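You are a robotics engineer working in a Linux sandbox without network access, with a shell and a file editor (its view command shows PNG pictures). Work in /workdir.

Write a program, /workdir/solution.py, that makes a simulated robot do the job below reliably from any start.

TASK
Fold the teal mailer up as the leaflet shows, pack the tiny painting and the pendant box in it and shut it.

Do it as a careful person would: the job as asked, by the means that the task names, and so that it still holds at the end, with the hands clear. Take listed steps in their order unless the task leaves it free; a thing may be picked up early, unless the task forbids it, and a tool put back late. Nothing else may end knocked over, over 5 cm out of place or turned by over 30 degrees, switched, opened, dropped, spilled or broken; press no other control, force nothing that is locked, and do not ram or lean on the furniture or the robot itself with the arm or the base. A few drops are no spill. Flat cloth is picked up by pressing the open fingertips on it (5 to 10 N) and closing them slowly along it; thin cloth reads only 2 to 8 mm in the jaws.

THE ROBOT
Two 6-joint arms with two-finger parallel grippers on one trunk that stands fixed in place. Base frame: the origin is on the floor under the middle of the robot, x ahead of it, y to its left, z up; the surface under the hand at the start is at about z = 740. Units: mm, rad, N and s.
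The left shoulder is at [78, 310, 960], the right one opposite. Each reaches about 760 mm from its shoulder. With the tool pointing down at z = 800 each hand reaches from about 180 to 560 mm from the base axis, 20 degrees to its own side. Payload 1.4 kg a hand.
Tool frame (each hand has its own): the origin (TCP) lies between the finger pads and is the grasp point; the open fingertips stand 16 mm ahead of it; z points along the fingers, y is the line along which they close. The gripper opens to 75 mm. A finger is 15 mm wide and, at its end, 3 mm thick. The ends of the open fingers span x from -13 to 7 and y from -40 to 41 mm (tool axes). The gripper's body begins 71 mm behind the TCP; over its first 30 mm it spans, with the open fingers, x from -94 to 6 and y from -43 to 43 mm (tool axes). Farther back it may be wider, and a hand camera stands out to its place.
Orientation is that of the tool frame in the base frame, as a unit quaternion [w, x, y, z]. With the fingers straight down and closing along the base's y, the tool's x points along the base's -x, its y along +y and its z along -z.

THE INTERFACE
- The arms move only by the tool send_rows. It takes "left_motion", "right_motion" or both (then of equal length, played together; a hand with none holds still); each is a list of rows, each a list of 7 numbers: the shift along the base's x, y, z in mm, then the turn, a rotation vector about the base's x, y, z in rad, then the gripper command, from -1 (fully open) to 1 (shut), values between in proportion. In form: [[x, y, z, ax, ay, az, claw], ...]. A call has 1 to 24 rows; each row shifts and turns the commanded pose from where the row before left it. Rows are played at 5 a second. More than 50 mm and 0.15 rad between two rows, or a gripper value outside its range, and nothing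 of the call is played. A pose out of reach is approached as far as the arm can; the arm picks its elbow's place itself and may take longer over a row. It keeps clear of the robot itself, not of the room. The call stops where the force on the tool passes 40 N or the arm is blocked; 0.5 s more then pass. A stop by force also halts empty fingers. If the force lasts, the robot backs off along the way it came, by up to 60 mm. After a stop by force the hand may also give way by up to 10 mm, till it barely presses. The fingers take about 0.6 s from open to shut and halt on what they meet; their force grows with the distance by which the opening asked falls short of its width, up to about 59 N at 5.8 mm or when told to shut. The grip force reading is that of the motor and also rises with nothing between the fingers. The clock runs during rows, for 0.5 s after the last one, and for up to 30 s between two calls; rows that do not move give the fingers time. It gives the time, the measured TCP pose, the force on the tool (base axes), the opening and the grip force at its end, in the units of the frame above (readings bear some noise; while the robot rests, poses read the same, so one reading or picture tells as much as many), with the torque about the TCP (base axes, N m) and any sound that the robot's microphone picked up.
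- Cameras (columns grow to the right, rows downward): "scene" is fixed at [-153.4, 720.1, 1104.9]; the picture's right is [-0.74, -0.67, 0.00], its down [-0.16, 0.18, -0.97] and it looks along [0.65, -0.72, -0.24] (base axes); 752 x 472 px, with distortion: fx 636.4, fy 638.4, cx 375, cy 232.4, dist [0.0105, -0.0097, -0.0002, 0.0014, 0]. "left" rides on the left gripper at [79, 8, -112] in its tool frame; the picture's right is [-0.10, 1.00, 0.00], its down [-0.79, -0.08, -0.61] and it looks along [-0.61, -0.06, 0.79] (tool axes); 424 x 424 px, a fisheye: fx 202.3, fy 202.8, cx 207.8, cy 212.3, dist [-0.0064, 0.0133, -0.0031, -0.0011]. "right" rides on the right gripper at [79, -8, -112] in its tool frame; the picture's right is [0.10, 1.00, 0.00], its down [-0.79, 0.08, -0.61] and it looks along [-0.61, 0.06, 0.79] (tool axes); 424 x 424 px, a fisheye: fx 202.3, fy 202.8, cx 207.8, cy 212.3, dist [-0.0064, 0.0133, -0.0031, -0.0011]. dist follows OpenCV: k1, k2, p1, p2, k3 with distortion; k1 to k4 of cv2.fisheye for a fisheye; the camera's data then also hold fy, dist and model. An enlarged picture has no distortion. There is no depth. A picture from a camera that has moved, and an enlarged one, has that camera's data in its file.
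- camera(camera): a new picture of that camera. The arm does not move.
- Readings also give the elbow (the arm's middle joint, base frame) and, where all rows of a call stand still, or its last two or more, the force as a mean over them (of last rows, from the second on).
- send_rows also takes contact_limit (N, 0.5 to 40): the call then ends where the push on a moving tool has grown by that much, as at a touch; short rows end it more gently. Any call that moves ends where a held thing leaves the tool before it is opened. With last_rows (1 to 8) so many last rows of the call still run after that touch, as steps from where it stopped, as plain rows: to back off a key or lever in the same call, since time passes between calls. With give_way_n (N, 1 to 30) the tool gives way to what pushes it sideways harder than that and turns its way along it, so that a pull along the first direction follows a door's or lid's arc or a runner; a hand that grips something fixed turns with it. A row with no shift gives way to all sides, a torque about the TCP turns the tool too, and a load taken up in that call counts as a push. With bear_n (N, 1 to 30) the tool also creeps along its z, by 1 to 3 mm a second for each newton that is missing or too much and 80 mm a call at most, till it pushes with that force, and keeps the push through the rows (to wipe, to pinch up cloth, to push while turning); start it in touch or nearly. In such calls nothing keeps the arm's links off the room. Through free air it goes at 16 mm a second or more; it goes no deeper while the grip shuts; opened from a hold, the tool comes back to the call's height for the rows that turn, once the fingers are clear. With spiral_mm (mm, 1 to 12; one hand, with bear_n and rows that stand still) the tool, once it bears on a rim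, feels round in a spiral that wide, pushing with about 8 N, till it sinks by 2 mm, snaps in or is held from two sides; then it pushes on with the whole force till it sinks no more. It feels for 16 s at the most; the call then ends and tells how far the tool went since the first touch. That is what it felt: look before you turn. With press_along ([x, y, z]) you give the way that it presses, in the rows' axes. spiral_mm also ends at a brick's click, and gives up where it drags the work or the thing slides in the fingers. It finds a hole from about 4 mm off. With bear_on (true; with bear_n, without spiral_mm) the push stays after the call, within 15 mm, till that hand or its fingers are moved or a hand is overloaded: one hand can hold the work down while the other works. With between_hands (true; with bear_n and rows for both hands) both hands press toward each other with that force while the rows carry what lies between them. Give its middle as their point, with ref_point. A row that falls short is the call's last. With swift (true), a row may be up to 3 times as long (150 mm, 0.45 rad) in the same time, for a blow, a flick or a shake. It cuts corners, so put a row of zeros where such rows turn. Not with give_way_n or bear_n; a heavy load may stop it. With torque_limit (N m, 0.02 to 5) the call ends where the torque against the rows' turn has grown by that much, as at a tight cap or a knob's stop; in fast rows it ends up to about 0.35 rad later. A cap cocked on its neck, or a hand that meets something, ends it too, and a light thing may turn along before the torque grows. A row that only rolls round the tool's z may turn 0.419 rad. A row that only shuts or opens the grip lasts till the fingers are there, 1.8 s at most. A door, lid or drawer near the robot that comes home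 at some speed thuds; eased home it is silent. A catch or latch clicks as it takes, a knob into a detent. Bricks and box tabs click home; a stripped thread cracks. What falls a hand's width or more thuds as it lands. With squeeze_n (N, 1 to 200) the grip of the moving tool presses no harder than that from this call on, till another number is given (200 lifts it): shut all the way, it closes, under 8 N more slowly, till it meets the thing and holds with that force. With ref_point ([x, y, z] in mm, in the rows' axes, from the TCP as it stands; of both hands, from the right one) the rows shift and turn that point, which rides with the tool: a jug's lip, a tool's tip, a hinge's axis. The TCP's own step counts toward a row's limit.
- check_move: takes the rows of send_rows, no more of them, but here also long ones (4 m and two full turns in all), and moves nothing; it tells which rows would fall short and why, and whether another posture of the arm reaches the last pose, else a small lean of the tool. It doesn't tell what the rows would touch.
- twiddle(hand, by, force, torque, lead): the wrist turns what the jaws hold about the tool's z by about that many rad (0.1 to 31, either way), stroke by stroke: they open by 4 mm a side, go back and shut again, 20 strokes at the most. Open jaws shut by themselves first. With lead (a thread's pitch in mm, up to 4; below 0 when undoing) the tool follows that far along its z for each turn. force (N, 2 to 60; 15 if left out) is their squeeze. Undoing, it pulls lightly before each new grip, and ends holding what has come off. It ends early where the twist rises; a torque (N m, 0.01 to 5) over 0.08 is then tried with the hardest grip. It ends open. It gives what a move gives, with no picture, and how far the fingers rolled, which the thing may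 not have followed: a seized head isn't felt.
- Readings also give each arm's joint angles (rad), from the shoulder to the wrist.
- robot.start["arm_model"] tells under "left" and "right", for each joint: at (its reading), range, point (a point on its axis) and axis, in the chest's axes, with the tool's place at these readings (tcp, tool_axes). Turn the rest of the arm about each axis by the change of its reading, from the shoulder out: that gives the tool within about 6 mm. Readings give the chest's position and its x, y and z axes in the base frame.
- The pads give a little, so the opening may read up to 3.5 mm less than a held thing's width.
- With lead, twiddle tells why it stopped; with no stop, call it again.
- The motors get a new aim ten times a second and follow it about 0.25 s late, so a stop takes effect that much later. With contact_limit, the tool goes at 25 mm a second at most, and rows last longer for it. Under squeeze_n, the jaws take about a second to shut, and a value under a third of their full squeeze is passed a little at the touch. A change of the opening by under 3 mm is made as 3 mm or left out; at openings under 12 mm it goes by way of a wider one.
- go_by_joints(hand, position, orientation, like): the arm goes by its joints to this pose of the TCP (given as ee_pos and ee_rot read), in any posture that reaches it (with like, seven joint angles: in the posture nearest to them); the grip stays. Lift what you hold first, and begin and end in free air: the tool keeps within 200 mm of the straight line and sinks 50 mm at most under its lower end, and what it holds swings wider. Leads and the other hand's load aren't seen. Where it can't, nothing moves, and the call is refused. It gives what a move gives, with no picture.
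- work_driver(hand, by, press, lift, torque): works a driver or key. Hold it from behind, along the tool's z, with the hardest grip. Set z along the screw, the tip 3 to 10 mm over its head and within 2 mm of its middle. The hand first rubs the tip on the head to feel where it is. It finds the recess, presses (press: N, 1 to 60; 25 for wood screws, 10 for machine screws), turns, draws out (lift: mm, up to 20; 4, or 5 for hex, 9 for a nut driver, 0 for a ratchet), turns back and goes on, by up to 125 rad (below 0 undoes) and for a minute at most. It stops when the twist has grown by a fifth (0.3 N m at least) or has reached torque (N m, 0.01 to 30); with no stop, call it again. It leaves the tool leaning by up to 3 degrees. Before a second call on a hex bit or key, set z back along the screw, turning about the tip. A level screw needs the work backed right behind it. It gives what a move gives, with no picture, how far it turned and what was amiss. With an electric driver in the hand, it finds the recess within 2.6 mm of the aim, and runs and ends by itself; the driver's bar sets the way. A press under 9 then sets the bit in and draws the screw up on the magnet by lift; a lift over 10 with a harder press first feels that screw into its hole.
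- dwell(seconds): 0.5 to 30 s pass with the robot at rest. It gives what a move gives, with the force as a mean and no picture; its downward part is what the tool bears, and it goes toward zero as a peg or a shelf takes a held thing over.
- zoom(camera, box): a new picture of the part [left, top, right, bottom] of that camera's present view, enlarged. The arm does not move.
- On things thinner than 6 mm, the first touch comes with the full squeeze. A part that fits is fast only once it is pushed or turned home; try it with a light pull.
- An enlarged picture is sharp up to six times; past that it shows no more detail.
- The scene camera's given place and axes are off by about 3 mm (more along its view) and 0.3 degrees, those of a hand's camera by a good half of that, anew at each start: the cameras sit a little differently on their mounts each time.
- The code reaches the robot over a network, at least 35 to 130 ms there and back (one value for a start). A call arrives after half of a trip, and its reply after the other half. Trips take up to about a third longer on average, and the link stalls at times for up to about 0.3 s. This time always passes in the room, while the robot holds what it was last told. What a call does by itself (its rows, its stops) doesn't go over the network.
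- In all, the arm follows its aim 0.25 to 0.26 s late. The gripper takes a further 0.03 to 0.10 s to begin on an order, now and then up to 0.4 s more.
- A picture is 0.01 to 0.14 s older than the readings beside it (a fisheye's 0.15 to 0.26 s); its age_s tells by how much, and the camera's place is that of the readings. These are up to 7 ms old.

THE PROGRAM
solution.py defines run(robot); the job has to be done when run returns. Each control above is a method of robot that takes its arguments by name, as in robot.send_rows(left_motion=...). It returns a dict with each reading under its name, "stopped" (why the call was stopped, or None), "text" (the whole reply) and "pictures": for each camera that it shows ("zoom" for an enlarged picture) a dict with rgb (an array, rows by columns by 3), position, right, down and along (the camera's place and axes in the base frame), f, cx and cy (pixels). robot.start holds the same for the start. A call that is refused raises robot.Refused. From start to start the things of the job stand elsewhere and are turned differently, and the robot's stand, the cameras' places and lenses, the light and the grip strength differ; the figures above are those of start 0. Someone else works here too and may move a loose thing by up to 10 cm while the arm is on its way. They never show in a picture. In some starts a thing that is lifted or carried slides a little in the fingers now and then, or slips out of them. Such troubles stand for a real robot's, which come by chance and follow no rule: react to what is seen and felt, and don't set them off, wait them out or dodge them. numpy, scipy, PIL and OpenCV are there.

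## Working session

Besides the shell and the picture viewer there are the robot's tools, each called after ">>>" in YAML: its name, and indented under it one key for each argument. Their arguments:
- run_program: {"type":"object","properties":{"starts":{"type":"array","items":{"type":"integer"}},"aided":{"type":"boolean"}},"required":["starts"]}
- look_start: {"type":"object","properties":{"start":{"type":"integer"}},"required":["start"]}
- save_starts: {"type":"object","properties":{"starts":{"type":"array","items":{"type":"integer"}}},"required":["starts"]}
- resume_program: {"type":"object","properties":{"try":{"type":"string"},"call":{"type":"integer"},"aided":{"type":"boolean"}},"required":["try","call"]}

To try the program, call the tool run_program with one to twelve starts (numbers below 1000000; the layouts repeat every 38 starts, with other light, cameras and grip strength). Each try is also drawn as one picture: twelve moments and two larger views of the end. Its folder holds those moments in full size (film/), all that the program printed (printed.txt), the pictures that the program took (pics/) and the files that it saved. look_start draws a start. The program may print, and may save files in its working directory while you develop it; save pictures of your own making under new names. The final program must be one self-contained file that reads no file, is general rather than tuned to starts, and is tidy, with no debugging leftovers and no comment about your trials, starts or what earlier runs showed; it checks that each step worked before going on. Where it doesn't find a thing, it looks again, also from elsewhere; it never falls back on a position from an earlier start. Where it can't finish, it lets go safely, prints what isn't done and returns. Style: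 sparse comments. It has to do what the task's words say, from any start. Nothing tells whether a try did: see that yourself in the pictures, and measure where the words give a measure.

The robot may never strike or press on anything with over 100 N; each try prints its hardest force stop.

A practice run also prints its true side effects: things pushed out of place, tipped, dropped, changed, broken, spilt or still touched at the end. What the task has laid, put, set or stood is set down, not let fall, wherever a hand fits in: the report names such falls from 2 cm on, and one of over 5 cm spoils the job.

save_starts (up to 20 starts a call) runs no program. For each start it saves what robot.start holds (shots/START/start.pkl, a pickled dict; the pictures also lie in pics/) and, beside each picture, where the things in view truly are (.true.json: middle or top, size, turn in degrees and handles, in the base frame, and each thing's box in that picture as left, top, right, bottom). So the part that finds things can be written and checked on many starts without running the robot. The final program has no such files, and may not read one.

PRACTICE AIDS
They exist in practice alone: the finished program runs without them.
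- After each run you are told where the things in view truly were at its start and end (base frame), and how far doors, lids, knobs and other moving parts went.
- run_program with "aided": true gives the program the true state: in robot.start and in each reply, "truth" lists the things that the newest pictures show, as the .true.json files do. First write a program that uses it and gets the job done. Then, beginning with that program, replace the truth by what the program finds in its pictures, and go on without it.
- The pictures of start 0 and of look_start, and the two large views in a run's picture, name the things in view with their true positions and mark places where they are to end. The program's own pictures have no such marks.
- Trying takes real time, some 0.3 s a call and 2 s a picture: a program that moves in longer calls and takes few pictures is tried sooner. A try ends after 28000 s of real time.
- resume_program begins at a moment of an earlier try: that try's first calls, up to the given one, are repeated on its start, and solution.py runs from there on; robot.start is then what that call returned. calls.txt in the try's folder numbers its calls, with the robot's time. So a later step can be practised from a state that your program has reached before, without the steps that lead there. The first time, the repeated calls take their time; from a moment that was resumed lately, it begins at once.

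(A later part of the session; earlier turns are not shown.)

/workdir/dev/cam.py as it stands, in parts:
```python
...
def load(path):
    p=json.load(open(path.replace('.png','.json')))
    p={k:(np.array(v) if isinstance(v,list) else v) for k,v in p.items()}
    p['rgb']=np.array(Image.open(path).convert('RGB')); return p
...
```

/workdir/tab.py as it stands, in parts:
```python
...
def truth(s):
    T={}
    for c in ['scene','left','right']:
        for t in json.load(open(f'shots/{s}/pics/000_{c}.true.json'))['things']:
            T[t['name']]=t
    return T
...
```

```bash
cd /workdir && ls && cat solution.py && ls dev runs
```

```text
calib.pkl
dev
fit0.py
mont.py
pics
plot.py
runs
shots
solution.py
start0
t.py
t2.py
tab.py
v
import sys; sys.path.insert(0,'/workdir/dev')
from motion import *
def run(robot):
    b=Bot(robot)
    b.arm['right'].off=np.radians([0.53,-0.13,0.38,-0.44,1.56,-2.19]); b.arm['left'].off=np.radians([0.02,0.46,-0.53,1.17,1.21,-1.81])
    c,yaw,_=mailer(robot.start); B=Rz(yaw); c=np.array([c[0],c[1],740.])
    W=lambda u,v,z: c+B@[u,v,z]
    def look(tag):
        r=b.zoom_at(W(100,0,50),450); A=angles(r); log('   ',tag,mailer(r),{k:v for k,v in A.items() if abs(v)>0.5}); return A
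    h='left'; R=Rx(-45)@DOWN
    b.move(h,W(-65,0,150),R,w=0)
    b.move(h,W(-65,0,15),n=8)
    b.move(h,F=[0,0,-14],n=3); b.show(h)
    h='right'
    B0=Rz(yaw+90); tip=np.array([0,-37.5,16])
    fr=lambda p,R: B.T@(p+R@tip-c)
    def wp(u,z,tilt,F=(0,0,0),w=75):
        tip[1]=-w/2
        R=B0@Rx(tilt)@DOWN; return W(u,0,z)-R@tip,R,w,B@np.array(F,float)
    def go(u,z,tilt,F=(0,0,0),w=75,**kw):
        b.move(h,*wp(u,z,tilt,F,w),**kw); b.show(h,'%d %d'%(u,z),fr)
    go(222,120,10)
    for t in (18,15,12,20):
        go(222,25,t,n=4)
        go(220,0,t,(0,0,-1),n=6); go(211,0,t,(-5,0,-2),n=5)
        b.play({h:[wp(211,z,t+k,(-5,0,0)) for z,k in((1,0),(4,3),(7,10),(9,18),(10,26),(10,34),(10,42))]+[wp(u,9,60,(-2,0,0)) for u in(205,198,190)]})
        hand_zoom(b,h,tip)
        if angles(b.seen).get('right outer wall',0)>3: break
    go(160,22,60,n=5)
    pol=lambda r,a:(88+r*np.cos(np.radians(a))+3*np.sin(np.radians(a)),1.5+r*np.sin(np.radians(a))-3*np.cos(np.radians(a)))
    go(135,30,60,n=5); go(*pol(48,60),60,step=5); look('held')
    go(170,20,60,step=8); go(225,15,60,step=8); look('free'); go(225,12,65,w=0,n=4)
    for a in (75,90,110,130,150,170):
        go(150,10,65,w=0,step=10)
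        P=[wp(*pol(48,k),65 if k<90 else 65-(k-90)*.6,w=0) for k in np.arange(20,a+.1,5)]
        b.play({h:P}); b.show(h,'',fr); look(a)
        go(*pol(130,max(20,a-80)),65,w=0,step=10); go(225,12,65,w=0,step=15); look('back')
    robot.dwell(seconds=20); look('later')
dev:
__pycache__
cam.py
kin.py
model.py
motion.py
rb.py
track.py

runs:
002_start1
004_start0
005_start5
006_start28
007_start5
008_start5
009_start3
009_start5
010_start5
010_start9
011_start5
012_start5
013_start5
014_start5
015_start5
```

```bash
cd /workdir && cat dev/motion.py dev/kin.py
```

```text
import numpy as np, pickle, sys
from scipy.spatial.transform import Rotation as Rot
import kin
from kin import fk, ik, SIDE, DOWN
from cam import *
np.set_printoptions(precision=1,suppress=True,linewidth=170)
HANDS=('left','right')
def rv(v): return Rot.from_rotvec(np.asarray(v,float)).as_matrix()
def Rz(d): return kin.rz(np.radians(d))
def Ry(d): return kin.ry(np.radians(d))
def Rx(d): return kin.rx(np.radians(d))
def logR(R): return Rot.from_matrix(R).as_rotvec()
def q2R(q): return Rot.from_quat([q[1],q[2],q[3],q[0]]).as_matrix()
def unit(v): v=np.asarray(v,float); return v/np.linalg.norm(v)
LOG=None
def log(*a):
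    global LOG
    if LOG is None: LOG=open('log.txt','w')
    print(*a,file=LOG,flush=True)
def jac(h,q):
    p,R=fk(h,q); J=np.zeros((6,6))
    for i in range(6):
        d=np.zeros(6); d[i]=1e-5; p2,R2=fk(h,q+d); J[:3,i]=(p2-p)/1e-5; J[3:,i]=logR(R2@R.T)/1e-5
    return J
KP=np.array([80,80,80,10,10,10.])
def band(h,q):
    sh,el,w4,W,R4,p,R=kin.chain(h,q); reach=np.hypot(*(W-sh)[:2])
    return np.radians([0.45,np.clip(1.05+(reach-265)*0.0031,0.7,1.8),0.85,0.6,0.75,0.68])
class Arm:
    def __init__(s,h,r):
        s.h=h; s.off=np.zeros(6); s.q=kin.joints(r,h); s.sent=(np.array(r[h+'_ee_pos'],float),q2R(r[h+'_ee_rot']))
        s.way=np.zeros(6); s.bias=np.radians([0,-0.1,-0.3,0,0,0]); s.aim=s.q.copy(); s.width=r[h+'_gripper_width']; s.force=np.zeros(3); s.w=s.width
    def pose(s): return fk(s.h,s.q+s.off)
    def goal(s): return fk(s.h,s.aim+s.off)
    def command(s,aim,force):
        d=aim-s.aim; s.way=np.clip(s.way+d/np.radians(0.12),-1,1); s.aim=aim
        q=aim+s.bias+s.way*band(s.h,aim)
        if np.any(force): q=q+jac(s.h,aim)[:3].T@force/1000/KP
        return q
    def row(s,q,width):
        p,R=fk(s.h,q); p0,R0=s.sent; s.sent=(p,R); s.qc=q
        return [*(p-p0),*logR(R@R0.T),np.clip(1-2*width/75,-1,1)]
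class Bot:
    def __init__(s,robot):
        s.robot=robot; s.r=robot.start; s.arm={h:Arm(h,s.r) for h in HANDS}; s.calls=0; s.trace=[]
    def take(s,r):
        s.r=r; s.calls+=1
        for h,a in s.arm.items(): a.q=kin.joints(r,h); a.width=r[h+'_gripper_width']
    def send(s,rows,**kw):
        n=len(next(iter(rows.values()))); out={h:[] for h in rows}
        for i in range(n):
            k=int(max(max(np.linalg.norm(R[i][:3])/49,np.linalg.norm(R[i][3:6])/0.148) for R in rows.values()))+1
            for h,R in rows.items(): out[h]+=[[float(x/k) for x in R[i][:6]]+[float(R[i][6])]]*k
        n=len(next(iter(out.values())))
        for i in range(0,n,24):
            s.take(s.robot.send_rows(**{h+'_motion':R[i:i+24] for h,R in out.items()},**kw))
            if s.r['stopped']:
                log('STOP',s.r['stopped'])
                for h in rows:
                    a=s.arm[h]; a.sent=fk(h,a.q); a.aim=a.q.copy(); a.way[:]=0
                return False
        return True
    def play(s,paths,**kw):
        """paths: hand -> list of (p, R, width, force), one a row"""
        n=max(len(P) for P in paths.values()); rows={}
        for h,P in paths.items():
            a=s.arm[h]; rows[h]=[]
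            for p,R,w,F in list(P)+[P[-1]]*(n-len(P)):
                q,m=ik(h,p,R)
                if m<0: log('OUT OF REACH',h,p,np.degrees(q),m)
                a.force=np.asarray(F,float); a.w=w; rows[h].append(a.row(a.command(q-a.off,a.force),w))
        return s.send(rows,**kw)
    def line(s,h,p=None,R=None,w=None,F=None,step=25,turn=0.1,n=1,start=None):
        a=s.arm[h]; p0,R0,w0,F0=start or (*a.goal(),a.w,a.force)
        p=p0 if p is None else np.asarray(p,float); R=R0 if R is None else R; w=w0 if w is None else w; F=np.zeros(3) if F is None else np.asarray(F,float)
        r=logR(R@R0.T); n=int(max(n,np.ceil(np.linalg.norm(p-p0)/step),np.ceil(np.linalg.norm(r)/turn)))
        return [(p0+(p-p0)*t,rv(r*t)@R0,w0+(w-w0)*t,F0+(F-F0)*t) for t in np.arange(1,n+1)/n]
    def move(s,h,p=None,R=None,w=None,F=None,step=25,turn=0.1,n=1,**kw):
        return s.play({h:s.line(h,p,R,w,F,step,turn,n)},**kw)
    def settle(s,h,tol=1.0,tries=4):
        a=s.arm[h]
        for _ in range(tries):
            e=a.aim-a.q; J=jac(h,a.q); d=J@e
            if np.linalg.norm(d[:3])<tol and np.linalg.norm(d[3:])<0.015: break
            act=np.abs(e)*np.maximum(np.linalg.norm(J[:3],axis=0),80)>tol/2
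            B=band(h,a.aim); q=a.qc.copy()
            same=np.sign(e)==np.sign(a.way)
            q=np.where(act,np.where(same,a.qc+0.8*e,a.aim+a.bias+np.sign(e)*B*0.9),a.qc); a.way=np.where(act,np.sign(e),a.way)
            s.send({h:[a.row(q,a.w)]})
    def show(s,h,tag='',frame=None):
        a=s.arm[h]; p,R=a.pose(); g,Rg=a.goal()
        log(s.calls,tag,h[0],'p',p if frame is None else frame(p,R),'err',p-g,'rot',np.degrees(logR(R@Rg.T)),'F',np.array(s.r[h+'_wrist_force']),'w',a.width)
    def pic(s,cam):
        r=s.robot.camera(camera=cam); s.calls+=1; s.seen=r; return r['pictures'][cam]
    def zoom_at(s,P,size,cam='scene'):
        p=s.robot.start['pictures'][cam] if 'scene' in s.robot.start['pictures'] else s.pic('scene'); c=project(p,P); d=np.linalg.norm(P-p['position']); w=size/d*p['f']/2
        b=[c[0]-w,c[1]-w*.63,c[0]+w,c[1]+w*.63]; s.calls+=1
        s.seen=s.robot.zoom(camera=cam,box=[int(np.clip(x,0,m)) for x,m in zip(b,(752,472,752,472))]); return s.seen
def angles(r):
    return {t['name'][12:]:t['now'] for t in r.get('truth',[]) if 'now' in t}
def mailer(r):
    for t in r.get('truth',[]):
        if t['name']=='teal mailer': return t['centre'],t['yaw'],t['tilt']
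def hand_zoom(b,h,P,half=36):
    s=SIDE[h]; Rc=np.array([[-0.10*s,0.995,0],[-0.79,-0.08*s,-0.61],[-0.61,-0.06*s,0.79]]).T
    p=dict(f=202.3,fy=202.8,cx=207.8,cy=212.3,model='fisheye',dist=[0,0,0,0])
    q=lens(p,(np.array(P,float)-[79,8*s,-112])@Rc); b.calls+=1
    b.seen=b.robot.zoom(camera=h,box=[int(q[0]-half),int(q[1]-half),int(q[0]+half),int(q[1]+half)]); return b.seen
import numpy as np
LIM=np.array([[-2.583,3.019],[-1.536,2.059],[0.035,3.054],[-1.536,1.536],[0.035,3.107],[-2.059,2.059]])
SIDE={'left':1.,'right':-1.}
def rx(a): c,s=np.cos(a),np.sin(a); return np.array([[1,0,0],[0,c,-s],[0,s,c]])
def ry(a): c,s=np.cos(a),np.sin(a); return np.array([[c,0,s],[0,1,0],[-s,0,c]])
def rz(a): c,s=np.cos(a),np.sin(a); return np.array([[c,-s,0],[s,c,0],[0,0,1]])
DOWN=np.diag([-1.,1,-1])
def chain(h,q):
    s=SIDE[h]; R=rz(-s*q[0]); sh=np.array([60,300*s,960.])+R@[20,0,0]
    R=R@ry(q[1]); el=sh+R@[0,0,264]
    R=R@ry(q[2]-np.pi/2); w4=el+R@[245,0,60]
    R4=R@ry(q[3]-np.pi/2); W=w4+R4@[0,0,-74]
    R=R4@rx(s*(q[4]-np.pi/2))@rz(s*q[5])@DOWN
    return sh,el,w4,W,R4,W+R@[44,0,166.3],R
def fk(h,q): return chain(h,q)[-2:]
def ik(h,p,R):
    """joint angles and the smallest margin to a limit (rad; negative: out of reach)"""
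    s=SIDE[h]; W=np.asarray(p,float)-R@[44,0,166.3]-[60,300*s,960]
    a=np.arctan2(W[1],W[0]); M=rz(-a)@R@DOWN; z=M[:,2]
    roll=-np.arcsin(np.clip(z[1],-1,1)); pitch=np.arctan2(z[0],z[2])
    N=(ry(pitch)@rx(roll)).T@M; spin=np.arctan2(N[1,0],N[0,0])
    x=np.hypot(W[0],W[1])-20+74*np.sin(pitch); zz=W[2]+74*np.cos(pitch)
    L1,L2=264.,np.hypot(245,60); d=np.hypot(x,zz); c=(d*d-L1*L1-L2*L2)/(2*L1*L2)
    e=np.arccos(np.clip(c,-1,1)); q2=np.arctan2(x,zz)-np.arctan2(L2*np.sin(e),L1+L2*np.cos(e))
    q3=e+np.arctan2(60,245); q=np.array([-s*a,q2,q3,pitch+np.pi-q2-q3,np.pi/2+s*roll,s*spin])
    m=min(np.min(q-LIM[:,0]),np.min(LIM[:,1]-q),(L1+L2-d)/100)
    return q,m
def joints(r,h): return np.delete(np.array(r[h+'_joint angles'],float),2)
```

```bash
cd /workdir && cat dev/cam.py dev/model.py dev/track.py mont.py tab.py plot.py
```

```text
import numpy as np, cv2, json
from PIL import Image
def load(path):
    p=json.load(open(path.replace('.png','.json')))
    p={k:(np.array(v) if isinstance(v,list) else v) for k,v in p.items()}
    p['rgb']=np.array(Image.open(path).convert('RGB')); return p
def camR(p):
    R=np.stack([p['right'],p['down'],p['along']],1).astype(float)
    u,_,vt=np.linalg.svd(R); return u@vt
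def lens(p,X):
    """camera-frame points -> pixels"""
    X=np.asarray(X,float); x,y,z=X[...,0],X[...,1],X[...,2]
    fx=p['f']; fy=p.get('fy',fx); m=p.get('model')
    if m=='fisheye':
        r=np.hypot(x,y)+1e-12; t=np.arctan2(r,z); k=p['dist']; t2=t*t
        s=t*(1+t2*(k[0]+t2*(k[1]+t2*(k[2]+t2*k[3]))))/r
        a,b=x*s,y*s
    else:
        z=np.maximum(z,1e-6); a,b=x/z,y/z
        if m=='radial':
            k1,k2,p1,p2,k3=p['dist']; r2=np.minimum(a*a+b*b,2.0); s=1+r2*(k1+r2*(k2+r2*k3))
            a,b=a*s+2*p1*a*b+p2*(r2+2*a*a), b*s+p1*(r2+2*b*b)+2*p2*a*b
    return np.stack([fx*a+p['cx'],fy*b+p['cy']],-1)
def project(p,P):
    return lens(p,(np.asarray(P,float)-p['position'])@camR(p))
def rectify(p,c,yaw,ur,vr,res,z=743.):
    u=np.arange(ur[0],ur[1],res); v=np.arange(vr[1],vr[0],-res); U,V=np.meshgrid(u,v)
    a=np.radians(yaw); P=np.stack([c[0]+U*np.cos(a)-V*np.sin(a),c[1]+U*np.sin(a)+V*np.cos(a),np.full_like(U,z)],-1)
    q=project(p,P).astype(np.float32)
    return cv2.remap(p['rgb'],q[...,0],q[...,1],cv2.INTER_CUBIC)
import numpy as np
def arc(c,r,a0,a1,n): return [(c[0]+r*np.cos(a),c[1]+r*np.sin(a)) for a in np.radians(np.linspace(a0,a1,n))]
HALF_OUTLINE=(arc((0,-113),10.5,90,0,5)+[(85.5,-113),(85.5,-111),(110,-109.3),(134.7,-95.2),(134.7,-60.5),(131.7,-57.3)],
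  [(134.7,-55),(148,-55),(148,-51.5),(211,-48),(211,48),(148,51.5),(148,55),(134.7,55)],
  [(131.7,57.3),(134.7,60.5),(134.7,95.2),(110,109.3),(90,110.7)],
  [(86,117.8),(96.7,124.3),(108.3,135),(118.3,147.7),(126,160.7),(126,193.3),(77.5,210.7),(77.5,217.5),(72.5,217.5)]+arc((50.5,248.3),22,0,90,7)+[(0,270.3)])
def outline(step=4.):
    P,N=[],[]
    for poly in HALF_OUTLINE:
        poly=np.array(poly,float)
        for a,b in zip(poly[:-1],poly[1:]):
            L=np.linalg.norm(b-a); t=(b-a)/L
            if L<6 and np.abs(t).max()>0.995: continue
            n=max(1,int(L/step))
            for k in (np.arange(n)+.5)/n:
                p=a+k*(b-a)
                if p[0]>210 and 16<abs(p[1])<41: continue
                for s in(1,-1): P.append([s*p[0],p[1],1.5]); N.append([s*t[1],-t[0],0])
    return np.array(P),np.array(N)
import numpy as np, cv2
from scipy.ndimage import map_coordinates
from scipy.optimize import least_squares
from scipy.spatial.transform import Rotation as Rot
from cam import *; import model, kin
def rv(v): return Rot.from_rotvec(np.asarray(v,float)).as_matrix()
def tealness(rgb):
    f=rgb.astype(np.float32); s=0.65*f[...,1]+0.35*f[...,2]-0.85*f[...,0]
    return np.maximum(s,0)
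def hand_mask(p,h,width):
    """pixels hidden by the gripper"""
    s=kin.SIDE[h]; m=np.zeros(p['rgb'].shape[:2],np.uint8)
    Rc=np.array([[-0.10*s,0.995,0],[-0.79,-0.08*s,-0.61],[-0.61,-0.06*s,0.79]]).T; c=np.array([79,8*s,-112.])
    w=width/2
    parts=[[(x,sy*(w+y),z) for x,y,z in [(9,-2,18),(9,6,18),(-9,-2,18),(-9,6,18),(10,-2,-70),(10,30,-70),(10,30,-50),(-95,-2,-60),(-95,30,-60)]] for sy in(1,-1)]
    parts.append([(x,y,z) for x in(12,-100) for y in(-w-32,w+32,-52,52) for z in(-62,-100)])
    parts.append([(x,y,z) for x in(-10,-80) for y in(-36,36) for z in(-90,-200)])
    for P in parts:
        P=np.array(P,float); P=np.concatenate([P]+[(P[:,None]*t+P[None]*(1-t)).reshape(-1,3) for t in(.25,.5)])
        cv2.fillConvexPoly(m,cv2.convexHull(lens(p,(P-c)@Rc).astype(np.int32)),1)
    yy,xx=np.indices(m.shape); m[np.hypot(xx-p['cx'],yy-p['cy'])>216]=1
    return m
def find_edges(S,mask,q,n,rad):
    t=np.arange(-rad-3,rad+3.01,0.5); X=q[:,None]+t[None,:,None]*n[:,None]
    v=map_coordinates(S,[X[...,1],X[...,0]],order=1,cval=0)
    bad=map_coordinates(mask,[X[...,1],X[...,0]],order=0,cval=1)>0
    inn=(v[:,0:-12]+v[:,1:-11]+v[:,2:-10])/3; out=(v[:,10:-2]+v[:,11:-1]+v[:,12:])/3
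    tt=t[6:-6]; ok=(inn>12)&(out<0.3*inn)&~bad[:,:-12]&~bad[:,12:]&~bad[:,6:-6]
    sc=np.where(ok,(v[:,4:-8]-v[:,8:-4])/(inn+5)*(1-0.3*np.abs(tt)/rad),0)
    k=sc.argmax(1); i=np.arange(len(q)); good=sc[i,k]>0.3
    seg=v[i[:,None],k[:,None]+np.arange(13)]; a=inn[i,k][:,None]; b=out[i,k][:,None]
    fr=np.clip((seg[:,2:11]-b)/(a-b+1e-6),0,1.15).sum(1)*0.5
    return tt[k]-2.25+fr,good
def fit_cam(p,mask,P,N,R0,c0,radii=(25,16,10,6,4,3)):
    S=cv2.GaussianBlur(tealness(p['rgb']),(0,0),0.6); R,c=R0,c0
    for rad in radii:
        q=lens(p,(P-c)@R); tg=lens(p,(P+np.cross([0,0,1],N)-c)@R)-q; n=np.stack([tg[:,1],-tg[:,0]],1); n/=np.linalg.norm(n,axis=1)[:,None]
        n*=np.sign(((lens(p,(P+N-c)@R)-q)*n).sum(1))[:,None]
        d,g=find_edges(S,mask,q,n,rad)
        if g.sum()<20: return None
        tq=(q+d[:,None]*n)[g]; nn=n[g]; PP=P[g]
        f=lambda x: np.r_[((lens(p,(PP-c0-x[3:])@(rv(x[:3])@R0))-tq)*nn).sum(1),x[:3]/0.1*rad/3,x[3:]/20*rad/3]
        sol=least_squares(f,np.r_[Rot.from_matrix(R@R0.T).as_rotvec(),c-c0],loss='cauchy',f_scale=max(0.5,rad/5),x_scale=[.01]*3+[2]*3)
        R=rv(sol.x[:3])@R0; c=c0+sol.x[3:]
    res=sol.fun[:-6]
    return R,c,(PP,tq,nn,res)
import sys
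from PIL import Image,ImageDraw
def mont(files,out,cols=2,scale=1.0):
    ims=[Image.open(f).convert('RGB') for f in files]
    ims=[i.resize((int(i.width*scale),int(i.height*scale)),Image.LANCZOS) for i in ims]
    w=max(i.width for i in ims);h=max(i.height for i in ims)
    W=Image.new('RGB',(w*cols,h*((len(ims)+cols-1)//cols)))
    for k,(i,f) in enumerate(zip(ims,files)):
        d=ImageDraw.Draw(i); d.rectangle((0,0,170,13),fill='black'); d.text((2,1),'/'.join(f.split('/')[-3::2]),fill='yellow')
        W.paste(i,(w*(k%cols),h*(k//cols)))
    W.save(out)
if __name__=='__main__':
    mont(sys.argv[4:],sys.argv[1],int(sys.argv[2]),float(sys.argv[3]))
import json,pickle,numpy as np
def truth(s):
    T={}
    for c in ['scene','left','right']:
        for t in json.load(open(f'shots/{s}/pics/000_{c}.true.json'))['things']:
            T[t['name']]=t
    return T
if __name__=='__main__':
  names=set()
  for s in range(38):
    T=truth(s); names|=set(T)
    d=pickle.load(open(f'shots/{s}/start.pkl','rb'))
    f=lambda n:(T[n]['centre'],T[n]['size'],T[n]['yaw']) if n in T else None
    print(s,f('teal mailer'),f('tiny painting'),f('pendant box'),d['pictures']['scene']['position'])
  print(sorted(names))
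import numpy as np, cv2
def plot(series,out,cols=3,w=480,h=260):
    im=np.full((h*((len(series)+cols-1)//cols),w*cols,3),255,np.uint8); C=[(200,0,0),(0,0,220),(0,150,0),(0,140,200),(150,0,150),(0,0,0)]
    for k,(title,ys) in enumerate(series):
        ox,oy=w*(k%cols),h*(k//cols); ys=[y if isinstance(y,tuple) else (np.arange(len(y)),np.array(y)) for y in ys]
        lo=min(np.nanmin(y) for x,y in ys); hi=max(np.nanmax(y) for x,y in ys)+1e-9; x0=min(np.min(x) for x,y in ys); x1=max(np.max(x) for x,y in ys)+1e-9
        f=lambda x,y:(int(ox+45+(x-x0)/(x1-x0)*(w-55)),int(oy+h-22-(y-lo)/(hi-lo)*(h-42)))
        for t in np.linspace(lo,hi,5): cv2.line(im,f(x0,t),f(x1,t),(225,)*3); cv2.putText(im,'%.3g'%t,(ox+1,f(x0,t)[1]),0,.38,(0,0,0))
        for t in np.linspace(x0,x1,6): cv2.putText(im,'%.3g'%t,(f(t,lo)[0]-12,oy+h-6),0,.38,(0,0,0))
        for (x,y),c in zip(ys,C*3):
            pts=[f(a,b) for a,b in zip(x,y) if np.isfinite(b)]
            cv2.polylines(im,[np.array(pts)],False,c,1,cv2.LINE_AA)
            for p in pts: cv2.circle(im,p,2,c,-1)
        cv2.putText(im,title,(ox+50,oy+14),0,.45,(0,0,0))
    cv2.imwrite(out,im)
```

```bash
cd /workdir && ls start0/pics runs/015_start5 runs/015_start5/film; cat t.py; echo ------; cat t2.py; echo -----; cat fit0.py
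```

```text
runs/015_start5:
calls.txt
film
film.png
log.txt
pics
printed.txt
solution.py

runs/015_start5/film:
00_0s.png
01_12s.png
02_18s.png
03_30s.png
04_42s.png
05_55s.png
06_63s.png
07_76s.png
08_89s.png
09_103s.png
10_112s.png
11_132s.png

start0/pics:
000_left.json
000_left.png
000_right.json
000_right.png
000_scene.json
000_scene.png
import sys,glob; sys.path.insert(0,'dev')
from motion import *; from scipy.optimize import least_squares
C=lambda s:pickle.load(open(f'shots/{s}/start.pkl','rb'))['pictures']['scene']
def tri(obs):
    r=least_squares(lambda X:np.concatenate([project(C(s),X)-q for s,q in obs]),[150,-400,850]); return r.x,r.fun
print(tri([(3,(341,345)),(4,(330,353)),(28,(440,420))]))
print(tri([(3,(341,385)),(4,(330,408))]))
def onz(s,q,z): return least_squares(lambda X:project(C(s),[*X,z])-q,[100,0]).x
for s,q in((28,(200,90)),(28,(108,153)),(3,(160,412)),(28,(235,305))): print(onz(s,q,850))
------
import os
for g in('osmesa','egl'):
    if os.system(f'MUJOCO_GL={g} python3 -c "import mujoco;m=mujoco.MjModel.from_xml_string(\'<mujoco/>\');r=mujoco.Renderer(m,100,100);print(\'{g} ok\')" 2>/dev/null'): print(g,'no')
-----
from tab import *
# hinge layout in the blank's own frame, averaged over starts
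import collections
acc=collections.defaultdict(list)
for s in range(38):
    T=truth(s); m=T['teal mailer']; c=np.array(m['centre'][:2]); a=np.radians(m['yaw'])
    R=np.array([[np.cos(a),np.sin(a)],[-np.sin(a),np.cos(a)]])
    for n,t in T.items():
        if 'pivot' in t:
            acc[n].append(np.r_[R@(np.array(t['centre'][:2])-c),R@(np.array(t['pivot'][:2])-c),R@(np.array(t.get('handles',[t['centre']])[0][:2])-c),R@np.array(t['axis'][:2]),t['shut_open']])
np.set_printoptions(precision=1,suppress=True,linewidth=150)
for n in sorted(acc): print(n.ljust(32),len(acc[n]),np.mean(acc[n],0))
```

View /workdir/start0/pics/000_scene.png

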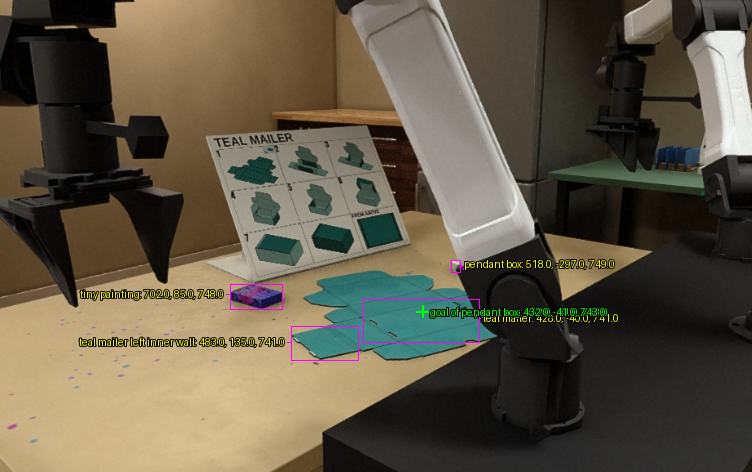

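```bash
cd /workdir && cat runs/015_start5/log.txt | cut -c1-190; cat runs/015_start5/calls.txt | cut -c1-100 | head -80; python3 -c "
from tab import *
T=truth(5)
for n,t in T.items(): print({k:v for k,v in t.items() if k not in ('box',)})
" | cut -c1-330
```

```text
3  l p [427.   43.5 749.9] err [-2.7 -1.3 -5.1] rot [ 0.6  0.4 -0.1] F [-0.7  0.6 15.1] w 0.0
4 222 120 r p [221.1  -1.8 118.7] err [-2.1  1.2 -1.4] rot [-0.1  0.5  0.8] F [-3.5 -0.3 -0.6] w 75.1
5 222 25 r p [224.6  -4.7  22.8] err [-4.1 -1.9 -2.7] rot [-0.8  1.5 -0.2] F [0.6 0.3 0.2] w 75.1
6 220 0 r p [220.4  -1.9  -1. ] err [-1.9 -0.2 -1.1] rot [-0.2  0.4  0.3] F [ 0.4 -1.6  5.5] w 75.1
7 211 0 r p [210.1  -1.6  -1. ] err [-1.3  1.  -1.1] rot [-0.   0.4 -0.1] F [-3.2 -5.5  3.5] w 75.1
10 222 25 r p [215.8   3.1  26.7] err [3.1 5.3 2.5] rot [ 1.4 -0.7  0.5] F [ 0.6  0.  -0.6] w 75.1
11 220 0 r p [221.   -2.5  -1.6] err [-2.3 -0.7 -1.9] rot [-0.4  0.6 -0.2] F [ 0.2 -0.3  2.6] w 75.1
12 211 0 r p [209.    0.3  -1. ] err [ 0.4  2.1 -1.1] rot [-0.2  0.   0.1] F [-3.9 -4.3  2.9] w 75.1
15 160 22 r p [162.4  -0.3  18.1] err [-0.3 -1.9 -3.9] rot [-0.7  0.2  0.2] F [ 1.7 -2.5 -2.7] w 75.1
16 135 30 r p [139.7  -0.6  23.7] err [-0.9 -3.6 -6.4] rot [-1.5 -0.  -0.3] F [ 2.3 -2.6 -2.7] w 75.1
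17 114 41 r p [120.5  -0.4  36.2] err [-0.6 -4.7 -5.6] rot [-1.7  0.5 -0.5] F [ 2.2 -3.4 -1.2] w 75.1
    held ([425.0, -19.0, 741.0], -95.0, 0) {'right wall top': 1.2, 'right inner wall': 1.3, 'right outer wall': 49.5}
19 170 20 r p [169.8   3.4  19.5] err [ 3.4  0.3 -0.6] rot [-0.5  0.  -0. ] F [-2.8  1.5  0.9] w 75.1
20 225 15 r p [225.2   3.1  15.6] err [ 3.1 -0.4  0.6] rot [ 0.  -0.1 -0.4] F [-1.6  2.  -0.1] w 75.1
    free ([425.0, -19.0, 741.0], -95.0, 0) {'right inner wall': 1.2, 'right wall top': 1.2, 'right outer wall': 21.0}
22 225 12 r p [226.    2.2   8.9] err [ 2.1 -1.1 -2.9] rot [-1.   0.1 -0.1] F [-1.3  2.3  1.8] w 0.0
23 150 10 r p [150.   -1.2   8.6] err [-1.   0.1 -1.3] rot [-0.4  0.5  0.5] F [ 2.  -1.2 -1.2] w 0.0
24  r p [106.2  -0.6  43. ] err [-0.8 -2.7 -3.9] rot [-1.   0.4 -0.3] F [ 2.  -2.6 -2.1] w 0.0
    75 ([425.0, -19.0, 741.0], -95.0, 0) {'right wall top': 1.3, 'right outer wall': 70.3, 'right inner wall': 1.4}
26 211 43 r p [212.3   5.8  42.9] err [ 5.5 -1.6 -0.2] rot [ 0.  -0.5 -0.4] F [-2.1  1.7  0.8] w 0.0
27 225 12 r p [225.4   2.8  12.4] err [ 2.7 -0.6  0.4] rot [ 0.2 -0.  -0. ] F [-1.9  1.7  1.5] w 0.0
    back ([425.0, -19.0, 741.0], -95.0, 0) {'right inner wall': 1.2, 'right wall top': 1.3, 'right outer wall': 31.5}
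29 150 10 r p [149.7  -2.    9. ] err [-1.7  0.5 -0.9] rot [-0.4  0.6  0.5] F [ 1.9 -1.5 -2.3] w 0.0
30  r p [93.6  0.3 46.3] err [ 0.  -2.5 -3.1] rot [-0.7  0.4 -0.5] F [ 1.7 -2.  -1.5] w 0.0
    90 ([425.0, -19.0, 741.0], -95.0, 0) {'right wall top': 1.3, 'right outer wall': 85.4, 'right inner wall': 1.2}
32 211 43 r p [211.9   6.1  44. ] err [ 5.9 -1.2  0.8] rot [-0.  -0.6 -0.2] F [-2.1  1.6  0.8] w 0.0
33 225 12 r p [224.    3.   12.1] err [3.  0.7 0. ] rot [ 0.1 -0.1  0.1] F [-2.2  1.1  1.6] w 0.0
    back ([425.0, -19.0, 741.0], -95.0, 0) {'right inner wall': 1.2, 'right wall top': 1.2, 'right outer wall': 39.6}
35 150 10 r p [147.7  -3.8   8.6] err [-3.3  2.7 -1.3] rot [-0.5  0.5  0.7] F [ 1.1 -1.1 -1.5] w 0.0
36  r p [73.3  3.5 49.3] err [3.5 0.8 1.7] rot [ 0.2 -0.2 -0.2] F [-0.2 -1.3 -1.5] w 0.0
    110 ([425.0, -19.0, 741.0], -95.0, 0) {'right wall top': 1.2, 'right outer wall': 107.7, 'right inner wall': 1.2}
38 202 63 r p [203.1   4.7  61.1] err [ 4.5 -1.4 -2.6] rot [-0.8 -0.3 -0.3] F [-2.3  1.7  0.5] w 0.0
39 225 12 r p [224.6   3.8  11.6] err [ 3.8  0.1 -0.4] rot [ 0.2 -0.2 -0.1] F [-1.8  1.7  1.7] w 0.0
    back ([425.0, -19.0, 741.0], -95.0, 0) {'right inner wall': 1.2, 'right wall top': 1.2, 'right outer wall': 52.2}
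41 150 10 r p [148.6  -3.5   8.8] err [-3.2  1.7 -1.2] rot [-0.2  0.6  0.4] F [ 0.5 -0.7 -1.1] w 0.0
42  r p [55.2  4.7 45.4] err [5.  3.6 5.1] rot [ 0.9 -0.7  0.2] F [-0.4 -0.3 -1.3] w 0.0
    130 ([425.0, -19.0, 741.0], -95.0, 0) {'right wall top': 1.2, 'right outer wall': 127.3, 'right inner wall': 1.2}
44 173 99 r p [173.7   4.3  98.2] err [ 4.1 -0.1 -0.7] rot [-1.  -0.4 -0.7] F [-2.7  2.4  0.7] w 0.0
45 225 12 r p [223.3   3.9  11.4] err [ 3.9  1.3 -0.6] rot [-0.  -0.3 -0.4] F [-0.9  1.7  1.4] w 0.0
    back ([425.0, -20.0, 741.0], -95.0, 0) {'right inner wall': 1.2, 'right wall top': 1.2, 'right outer wall': 62.3}
47 150 10 r p [149.   -3.    7.8] err [-2.7  1.3 -2.1] rot [-0.5  0.8  0.4] F [ 0.6 -1.  -1. ] w 0.0
49  r p [46.   2.4 35.9] err [2.5 1.5 7.6] rot [ 1.1  0.2 -0.3] F [-2.3 -3.4  5.3] w 0.0
    150 ([425.0, -20.0, 741.0], -95.0, 0) {'right wall top': 1.2, 'right outer wall': 139.8, 'right inner wall': 1.2}
51 135 122 r p [135.6   4.  120.2] err [ 3.8 -0.5 -2.2] rot [-1.2 -0.1 -0.7] F [-2.5  0.2  0.1] w 0.0
52 225 12 r p [223.9   3.7  11.1] err [ 3.7  0.8 -0.9] rot [-0.2 -0.  -0.5] F [-1.5  0.6  0.6] w 0.0
    back ([425.0, -20.0, 741.0], -95.0, 0) {'right wall top': 1.2, 'right outer wall': 72.7, 'right inner wall': 1.2}
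54 150 10 r p [147.1  -1.6   7.1] err [-1.2  3.  -2.8] rot [-0.3  0.2  0.4] F [ 1.5 -0.9 -1.9] w 0.0
56  r p [43.2  1.4 35. ] err [ 1.4 -2.3 22.2] rot [ 0.6  0.7 -0.3] F [-3.3 -6.3 11.2] w 0.0
    170 ([425.0, -20.0, 741.0], -95.0, 0) {'right wall top': 1.2, 'right outer wall': 141.6, 'right inner wall': 1.2}
58 91 131 r p [ 92.2   3.6 128.4] err [ 3.4 -1.3 -2.7] rot [-1.4  0.1 -0.5] F [ 2.3 -0.2 -1.2] w 0.0
59 225 12 r p [225.    4.1  11.1] err [ 3.9 -0.4 -0.9] rot [-0.  -0.2 -0.6] F [-1.6  2.3  0.6] w 0.0
    back ([425.0, -19.0, 741.0], -95.0, 0) {'right inner wall': -1.4, 'right wall top': -1.6, 'right outer wall': 35.6}
    later ([425.0, -20.0, 741.0], -95.0, 0) {'right inner wall': -1.4, 'right wall top': -1.6, 'right outer wall': 36.1}
1 4.4 s send_rows
2 6.5 s send_rows
3 7.7 s send_rows
4 10.9 s send_rows
5 12.2 s send_rows
6 14.0 s send_rows
7 15.6 s send_rows
8 18.2 s send_rows
9 18.2 s zoom
10 20.4 s send_rows
11 22.2 s send_rows
12 23.8 s send_rows
13 26.4 s send_rows
14 26.4 s zoom
15 28.0 s send_rows
16 29.6 s send_rows
17 31.1 s send_rows
18 31.2 s zoom
19 33.4 s send_rows
20 35.3 s send_rows
21 35.4 s zoom
22 36.8 s send_rows
23 39.0 s send_rows
24 42.0 s send_rows
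25 42.1 s zoom
26 44.9 s send_rows
27 46.0 s send_rows
28 46.1 s zoom
29 48.3 s send_rows
30 51.9 s send_rows
31 51.9 s zoom
32 55.1 s send_rows
33 56.3 s send_rows
34 56.5 s zoom
35 58.7 s send_rows
36 63.3 s send_rows
37 63.3 s zoom
38 66.7 s send_rows
39 68.1 s send_rows
40 68.1 s zoom
41 70.3 s send_rows
42 75.5 s send_rows
43 75.6 s zoom
44 79.0 s send_rows
45 80.9 s send_rows
46 81.0 s zoom
47 83.2 s send_rows
48 88.6 s send_rows
49 89.8 s send_rows
50 89.8 s zoom
51 93.0 s send_rows
52 95.6 s send_rows
53 95.7 s zoom
54 97.9 s send_rows
55 103.3 s send_rows
56 105.3 s send_rows
57 105.3 s zoom
58 108.5 s send_rows
59 111.5 s send_rows
60 111.6 s zoom
61 132.1 s dwell
62 132.2 s zoom
{'name': 'teal mailer', 'centre': [424.0, -20.0, 741.0], 'size': [176.0, 108.0, 3.0], 'yaw': -95.0, 'tilt': 0, 'foot_top_z': [740.0, 743.0]}
{'name': 'tiny painting', 'centre': [520.0, 312.0, 748.0], 'size': [76.0, 51.0, 17.0], 'yaw': -130.0, 'tilt': 0, 'foot_top_z': [740.0, 757.0]}
{'name': 'teal mailer inside', 'top': [428.0, -20.0, 743.0], 'size': [132.0, 81.0], 'yaw': -95.0}
{'name': 'pendant box', 'centre': [666.0, -204.0, 749.0], 'size': [70.0, 48.0, 18.0], 'yaw': -121.0, 'tilt': 0, 'foot_top_z': [740.0, 758.0]}
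{'name': 'teal mailer right inner wall', 'centre': [408.0, -202.0, 741.0], 'handles': [[406.0, -224.0, 741.0]], 'moves': 'turns', 'axis': [-1.0, 0.09, 0.0], 'pivot': [410.0, -173.0, 741.0], 'now': 0.0, 'shut_open': [90.0, 0.0]}
{'name': 'teal mailer right wall top', 'centre': [411.0, -170.0, 741.0], 'moves': 'turns', 'axis': [-1.0, 0.09, 0.0], 'pivot': [411.0, -167.0, 741.0], 'now': 0.0, 'shut_open': [90.0, 0.0]}
{'name': 'teal mailer left inner wall', 'centre': [440.0, 162.0, 741.0], 'handles': [[442.0, 184.0, 741.0]], 'moves': 'turns', 'axis': [1.0, -0.09, 0.0], 'pivot': [438.0, 134.0, 741.0], 'now': 0.0, 'shut_open': [90.0, 0.0]}
{'name': 'teal mailer right front ear', 'centre': [333.0, -121.0, 741.0], 'handles': [[335.0, -139.0, 741.0]], 'moves': 'turns', 'axis': [-1.0, 0.09, 0.0], 'pivot': [333.0, -97.0, 741.0], 'now': -0.0, 'shut_open': [90.0, 0.0]}
{'name': 'teal mailer right outer wall', 'centre': [414.0, -137.0, 741.0], 'moves': 'turns', 'axis': [-1.0, 0.09, 0.0], 'pivot': [416.0, -108.0, 741.0], 'now': -0.0, 'shut_open': [90.0, 0.0]}
{'name': 'teal mailer left wall top', 'centre': [437.0, 130.0, 741.0], 'moves': 'turns', 'axis': [1.0, -0.09, 0.0], 'pivot': [437.0, 127.0, 741.0], 'now': 0.0, 'shut_open': [90.0, 0.0]}
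{'name': 'teal mailer left front ear', 'centre': [352.0, 96.0, 741.0], 'handles': [[357.0, 113.0, 741.0]], 'moves': 'turns', 'axis': [1.0, -0.09, 0.0], 'pivot': [348.0, 72.0, 741.0], 'now': -0.0, 'shut_open': [90.0, 0.0]}
```

```bash
cd /workdir && cat runs/007_start5/solution.py | head -40; echo ------; cat runs/008_start5/solution.py | head -40; ls runs/007_start5 runs/008_start5 runs/009_start3 runs/010_start9; python3 -c "
import pickle
d=pickle.load(open('shots/5/start.pkl','rb')); print(d.keys()); print(d['pictures']['left'].keys()); print(d['text'][:600])"
```

```text
import sys; sys.path.insert(0,'/workdir/dev')
from rb import *
def run(robot):
    b=Bot(robot); h='right'
    P=np.array([400,-300,900.])
    b.move(h,P,DOWN); b.show(h); print(b.r['text']); print(b.r.keys(), b.r['pictures'].keys())
    b.zoom_at(P+[0,0,50],300)
    b.move(h,P,Rz(90)@DOWN); b.show(h); b.zoom_at(P+[0,0,50],300)
    b.move(h,P,Rz(-90)@DOWN); b.show(h); b.zoom_at(P+[0,0,50],300)
    b.move(h,g=1,n=5); b.show(h); b.zoom_at(P+[0,0,50],300)
    b.move(h,P,Rz(-30)@DOWN); b.show(h); b.zoom_at(P+[0,0,50],300)
    b.move(h,P,Rz(90)@DOWN); b.show(h); b.zoom_at(P+[0,0,50],300)
    for i in range(3):
        b.move(h,n=2); b.show(h)
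    robot.camera(camera='right')
------
import sys; sys.path.insert(0,'/workdir/dev')
from rb import *
def run(robot):
    b=Bot(robot)
    c,yaw,_=mailer(robot.start); B=Rz(yaw); c=np.array([c[0],c[1],740.])
    W=lambda u,v,z: c+B@[u,v,z]
    def look(tag):
        r=b.zoom_at(W(100,0,30),400); print(tag,mailer(r),{k:v for k,v in angles(r).items() if abs(v)>0.5})
    h='left'
    b.move(h,W(-30,0,150),Rx(-25)@DOWN,g=1); b.show(h)
    b.move(h,W(-30,0,40)); b.show(h)
    for z in range(30,-10,-4):
        b.move(h,W(-30,0,z),n=1); b.show(h,z)
    h='right'
    R=Rx(45)@DOWN
    b.move(h,W(240,0,150),R,g=1); b.show(h)
    b.move(h,W(240,0,40)); b.show(h)
    for z in range(24,3,-4):
        b.move(h,W(240,0,z),n=1); b.show(h,z)
    look('down')
    for u in range(235,195,-5):
        b.move(h,W(u,0,4),n=1); b.show(h,u)
        if u%10==0: look(u)
    for z in (10,20,40):
        b.move(h,W(200,0,z),n=2); b.show(h,z); look(z)
runs/007_start5:
calls.txt
film
film.png
pics
printed.txt
solution.py

runs/008_start5:
calls.txt
film
film.png
pics
printed.txt
solution.py

runs/009_start3:
calls.txt
film
film.png
log.pkl
pics
printed.txt
solution.py

runs/010_start9:
calls.txt
film
film.png
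log.pkl
pics
printed.txt
solution.py
dict_keys(['stopped', 'text', 'time', 'left_ee_pos', 'left_ee_rot', 'left_wrist_force', 'left_moment', 'left_gripper_width', 'left_grasp_force', 'left_joint angles', 'left_elbow', 'right_ee_pos', 'right_ee_rot', 'right_wrist_force', 'right_moment', 'right_gripper_width', 'right_grasp_force', 'right_joint angles', 'right_elbow', 'chest position', 'chest axes', 'pictures', 'arm_model'])
dict_keys(['position', 'right', 'down', 'along', 'f', 'cx', 'cy', 'fy', 'dist', 'model', 'age_s', 'rgb'])
time: 0.0
left_ee_pos: [260.5, 467.0, 981.9]
left_ee_rot: [-0.003, -0.004, 1.0, 0.001]
left_wrist_force: [0.0, -0.5, 0.4]
left_moment: [-0.01, 0.0, -0.01]
left_gripper_width: 75.1
left_grasp_force: 0.0
left_joint angles: [-0.599, 0.094, 0.0, 1.719, 1.33, 1.576, -0.59]
left_elbow: [97.1, 325.0, 1223.0]
right_ee_pos: [264.9, -458.2, 991.3]
right_ee_rot: [-0.002, 0.004, 1.0, -0.007]
right_wrist_force: [-0.5, 0.3, 0.3]
right_moment: [-0.01, 0.01, 0.03]
right_gripper_width: 75.1
right_grasp_force: 0.1
right_joint angles: [-0.559, 0.086, 0.0, 1.693, 1.361, 1.585, -0.55]
right_elbow: [96.0, -323.0, 1
```

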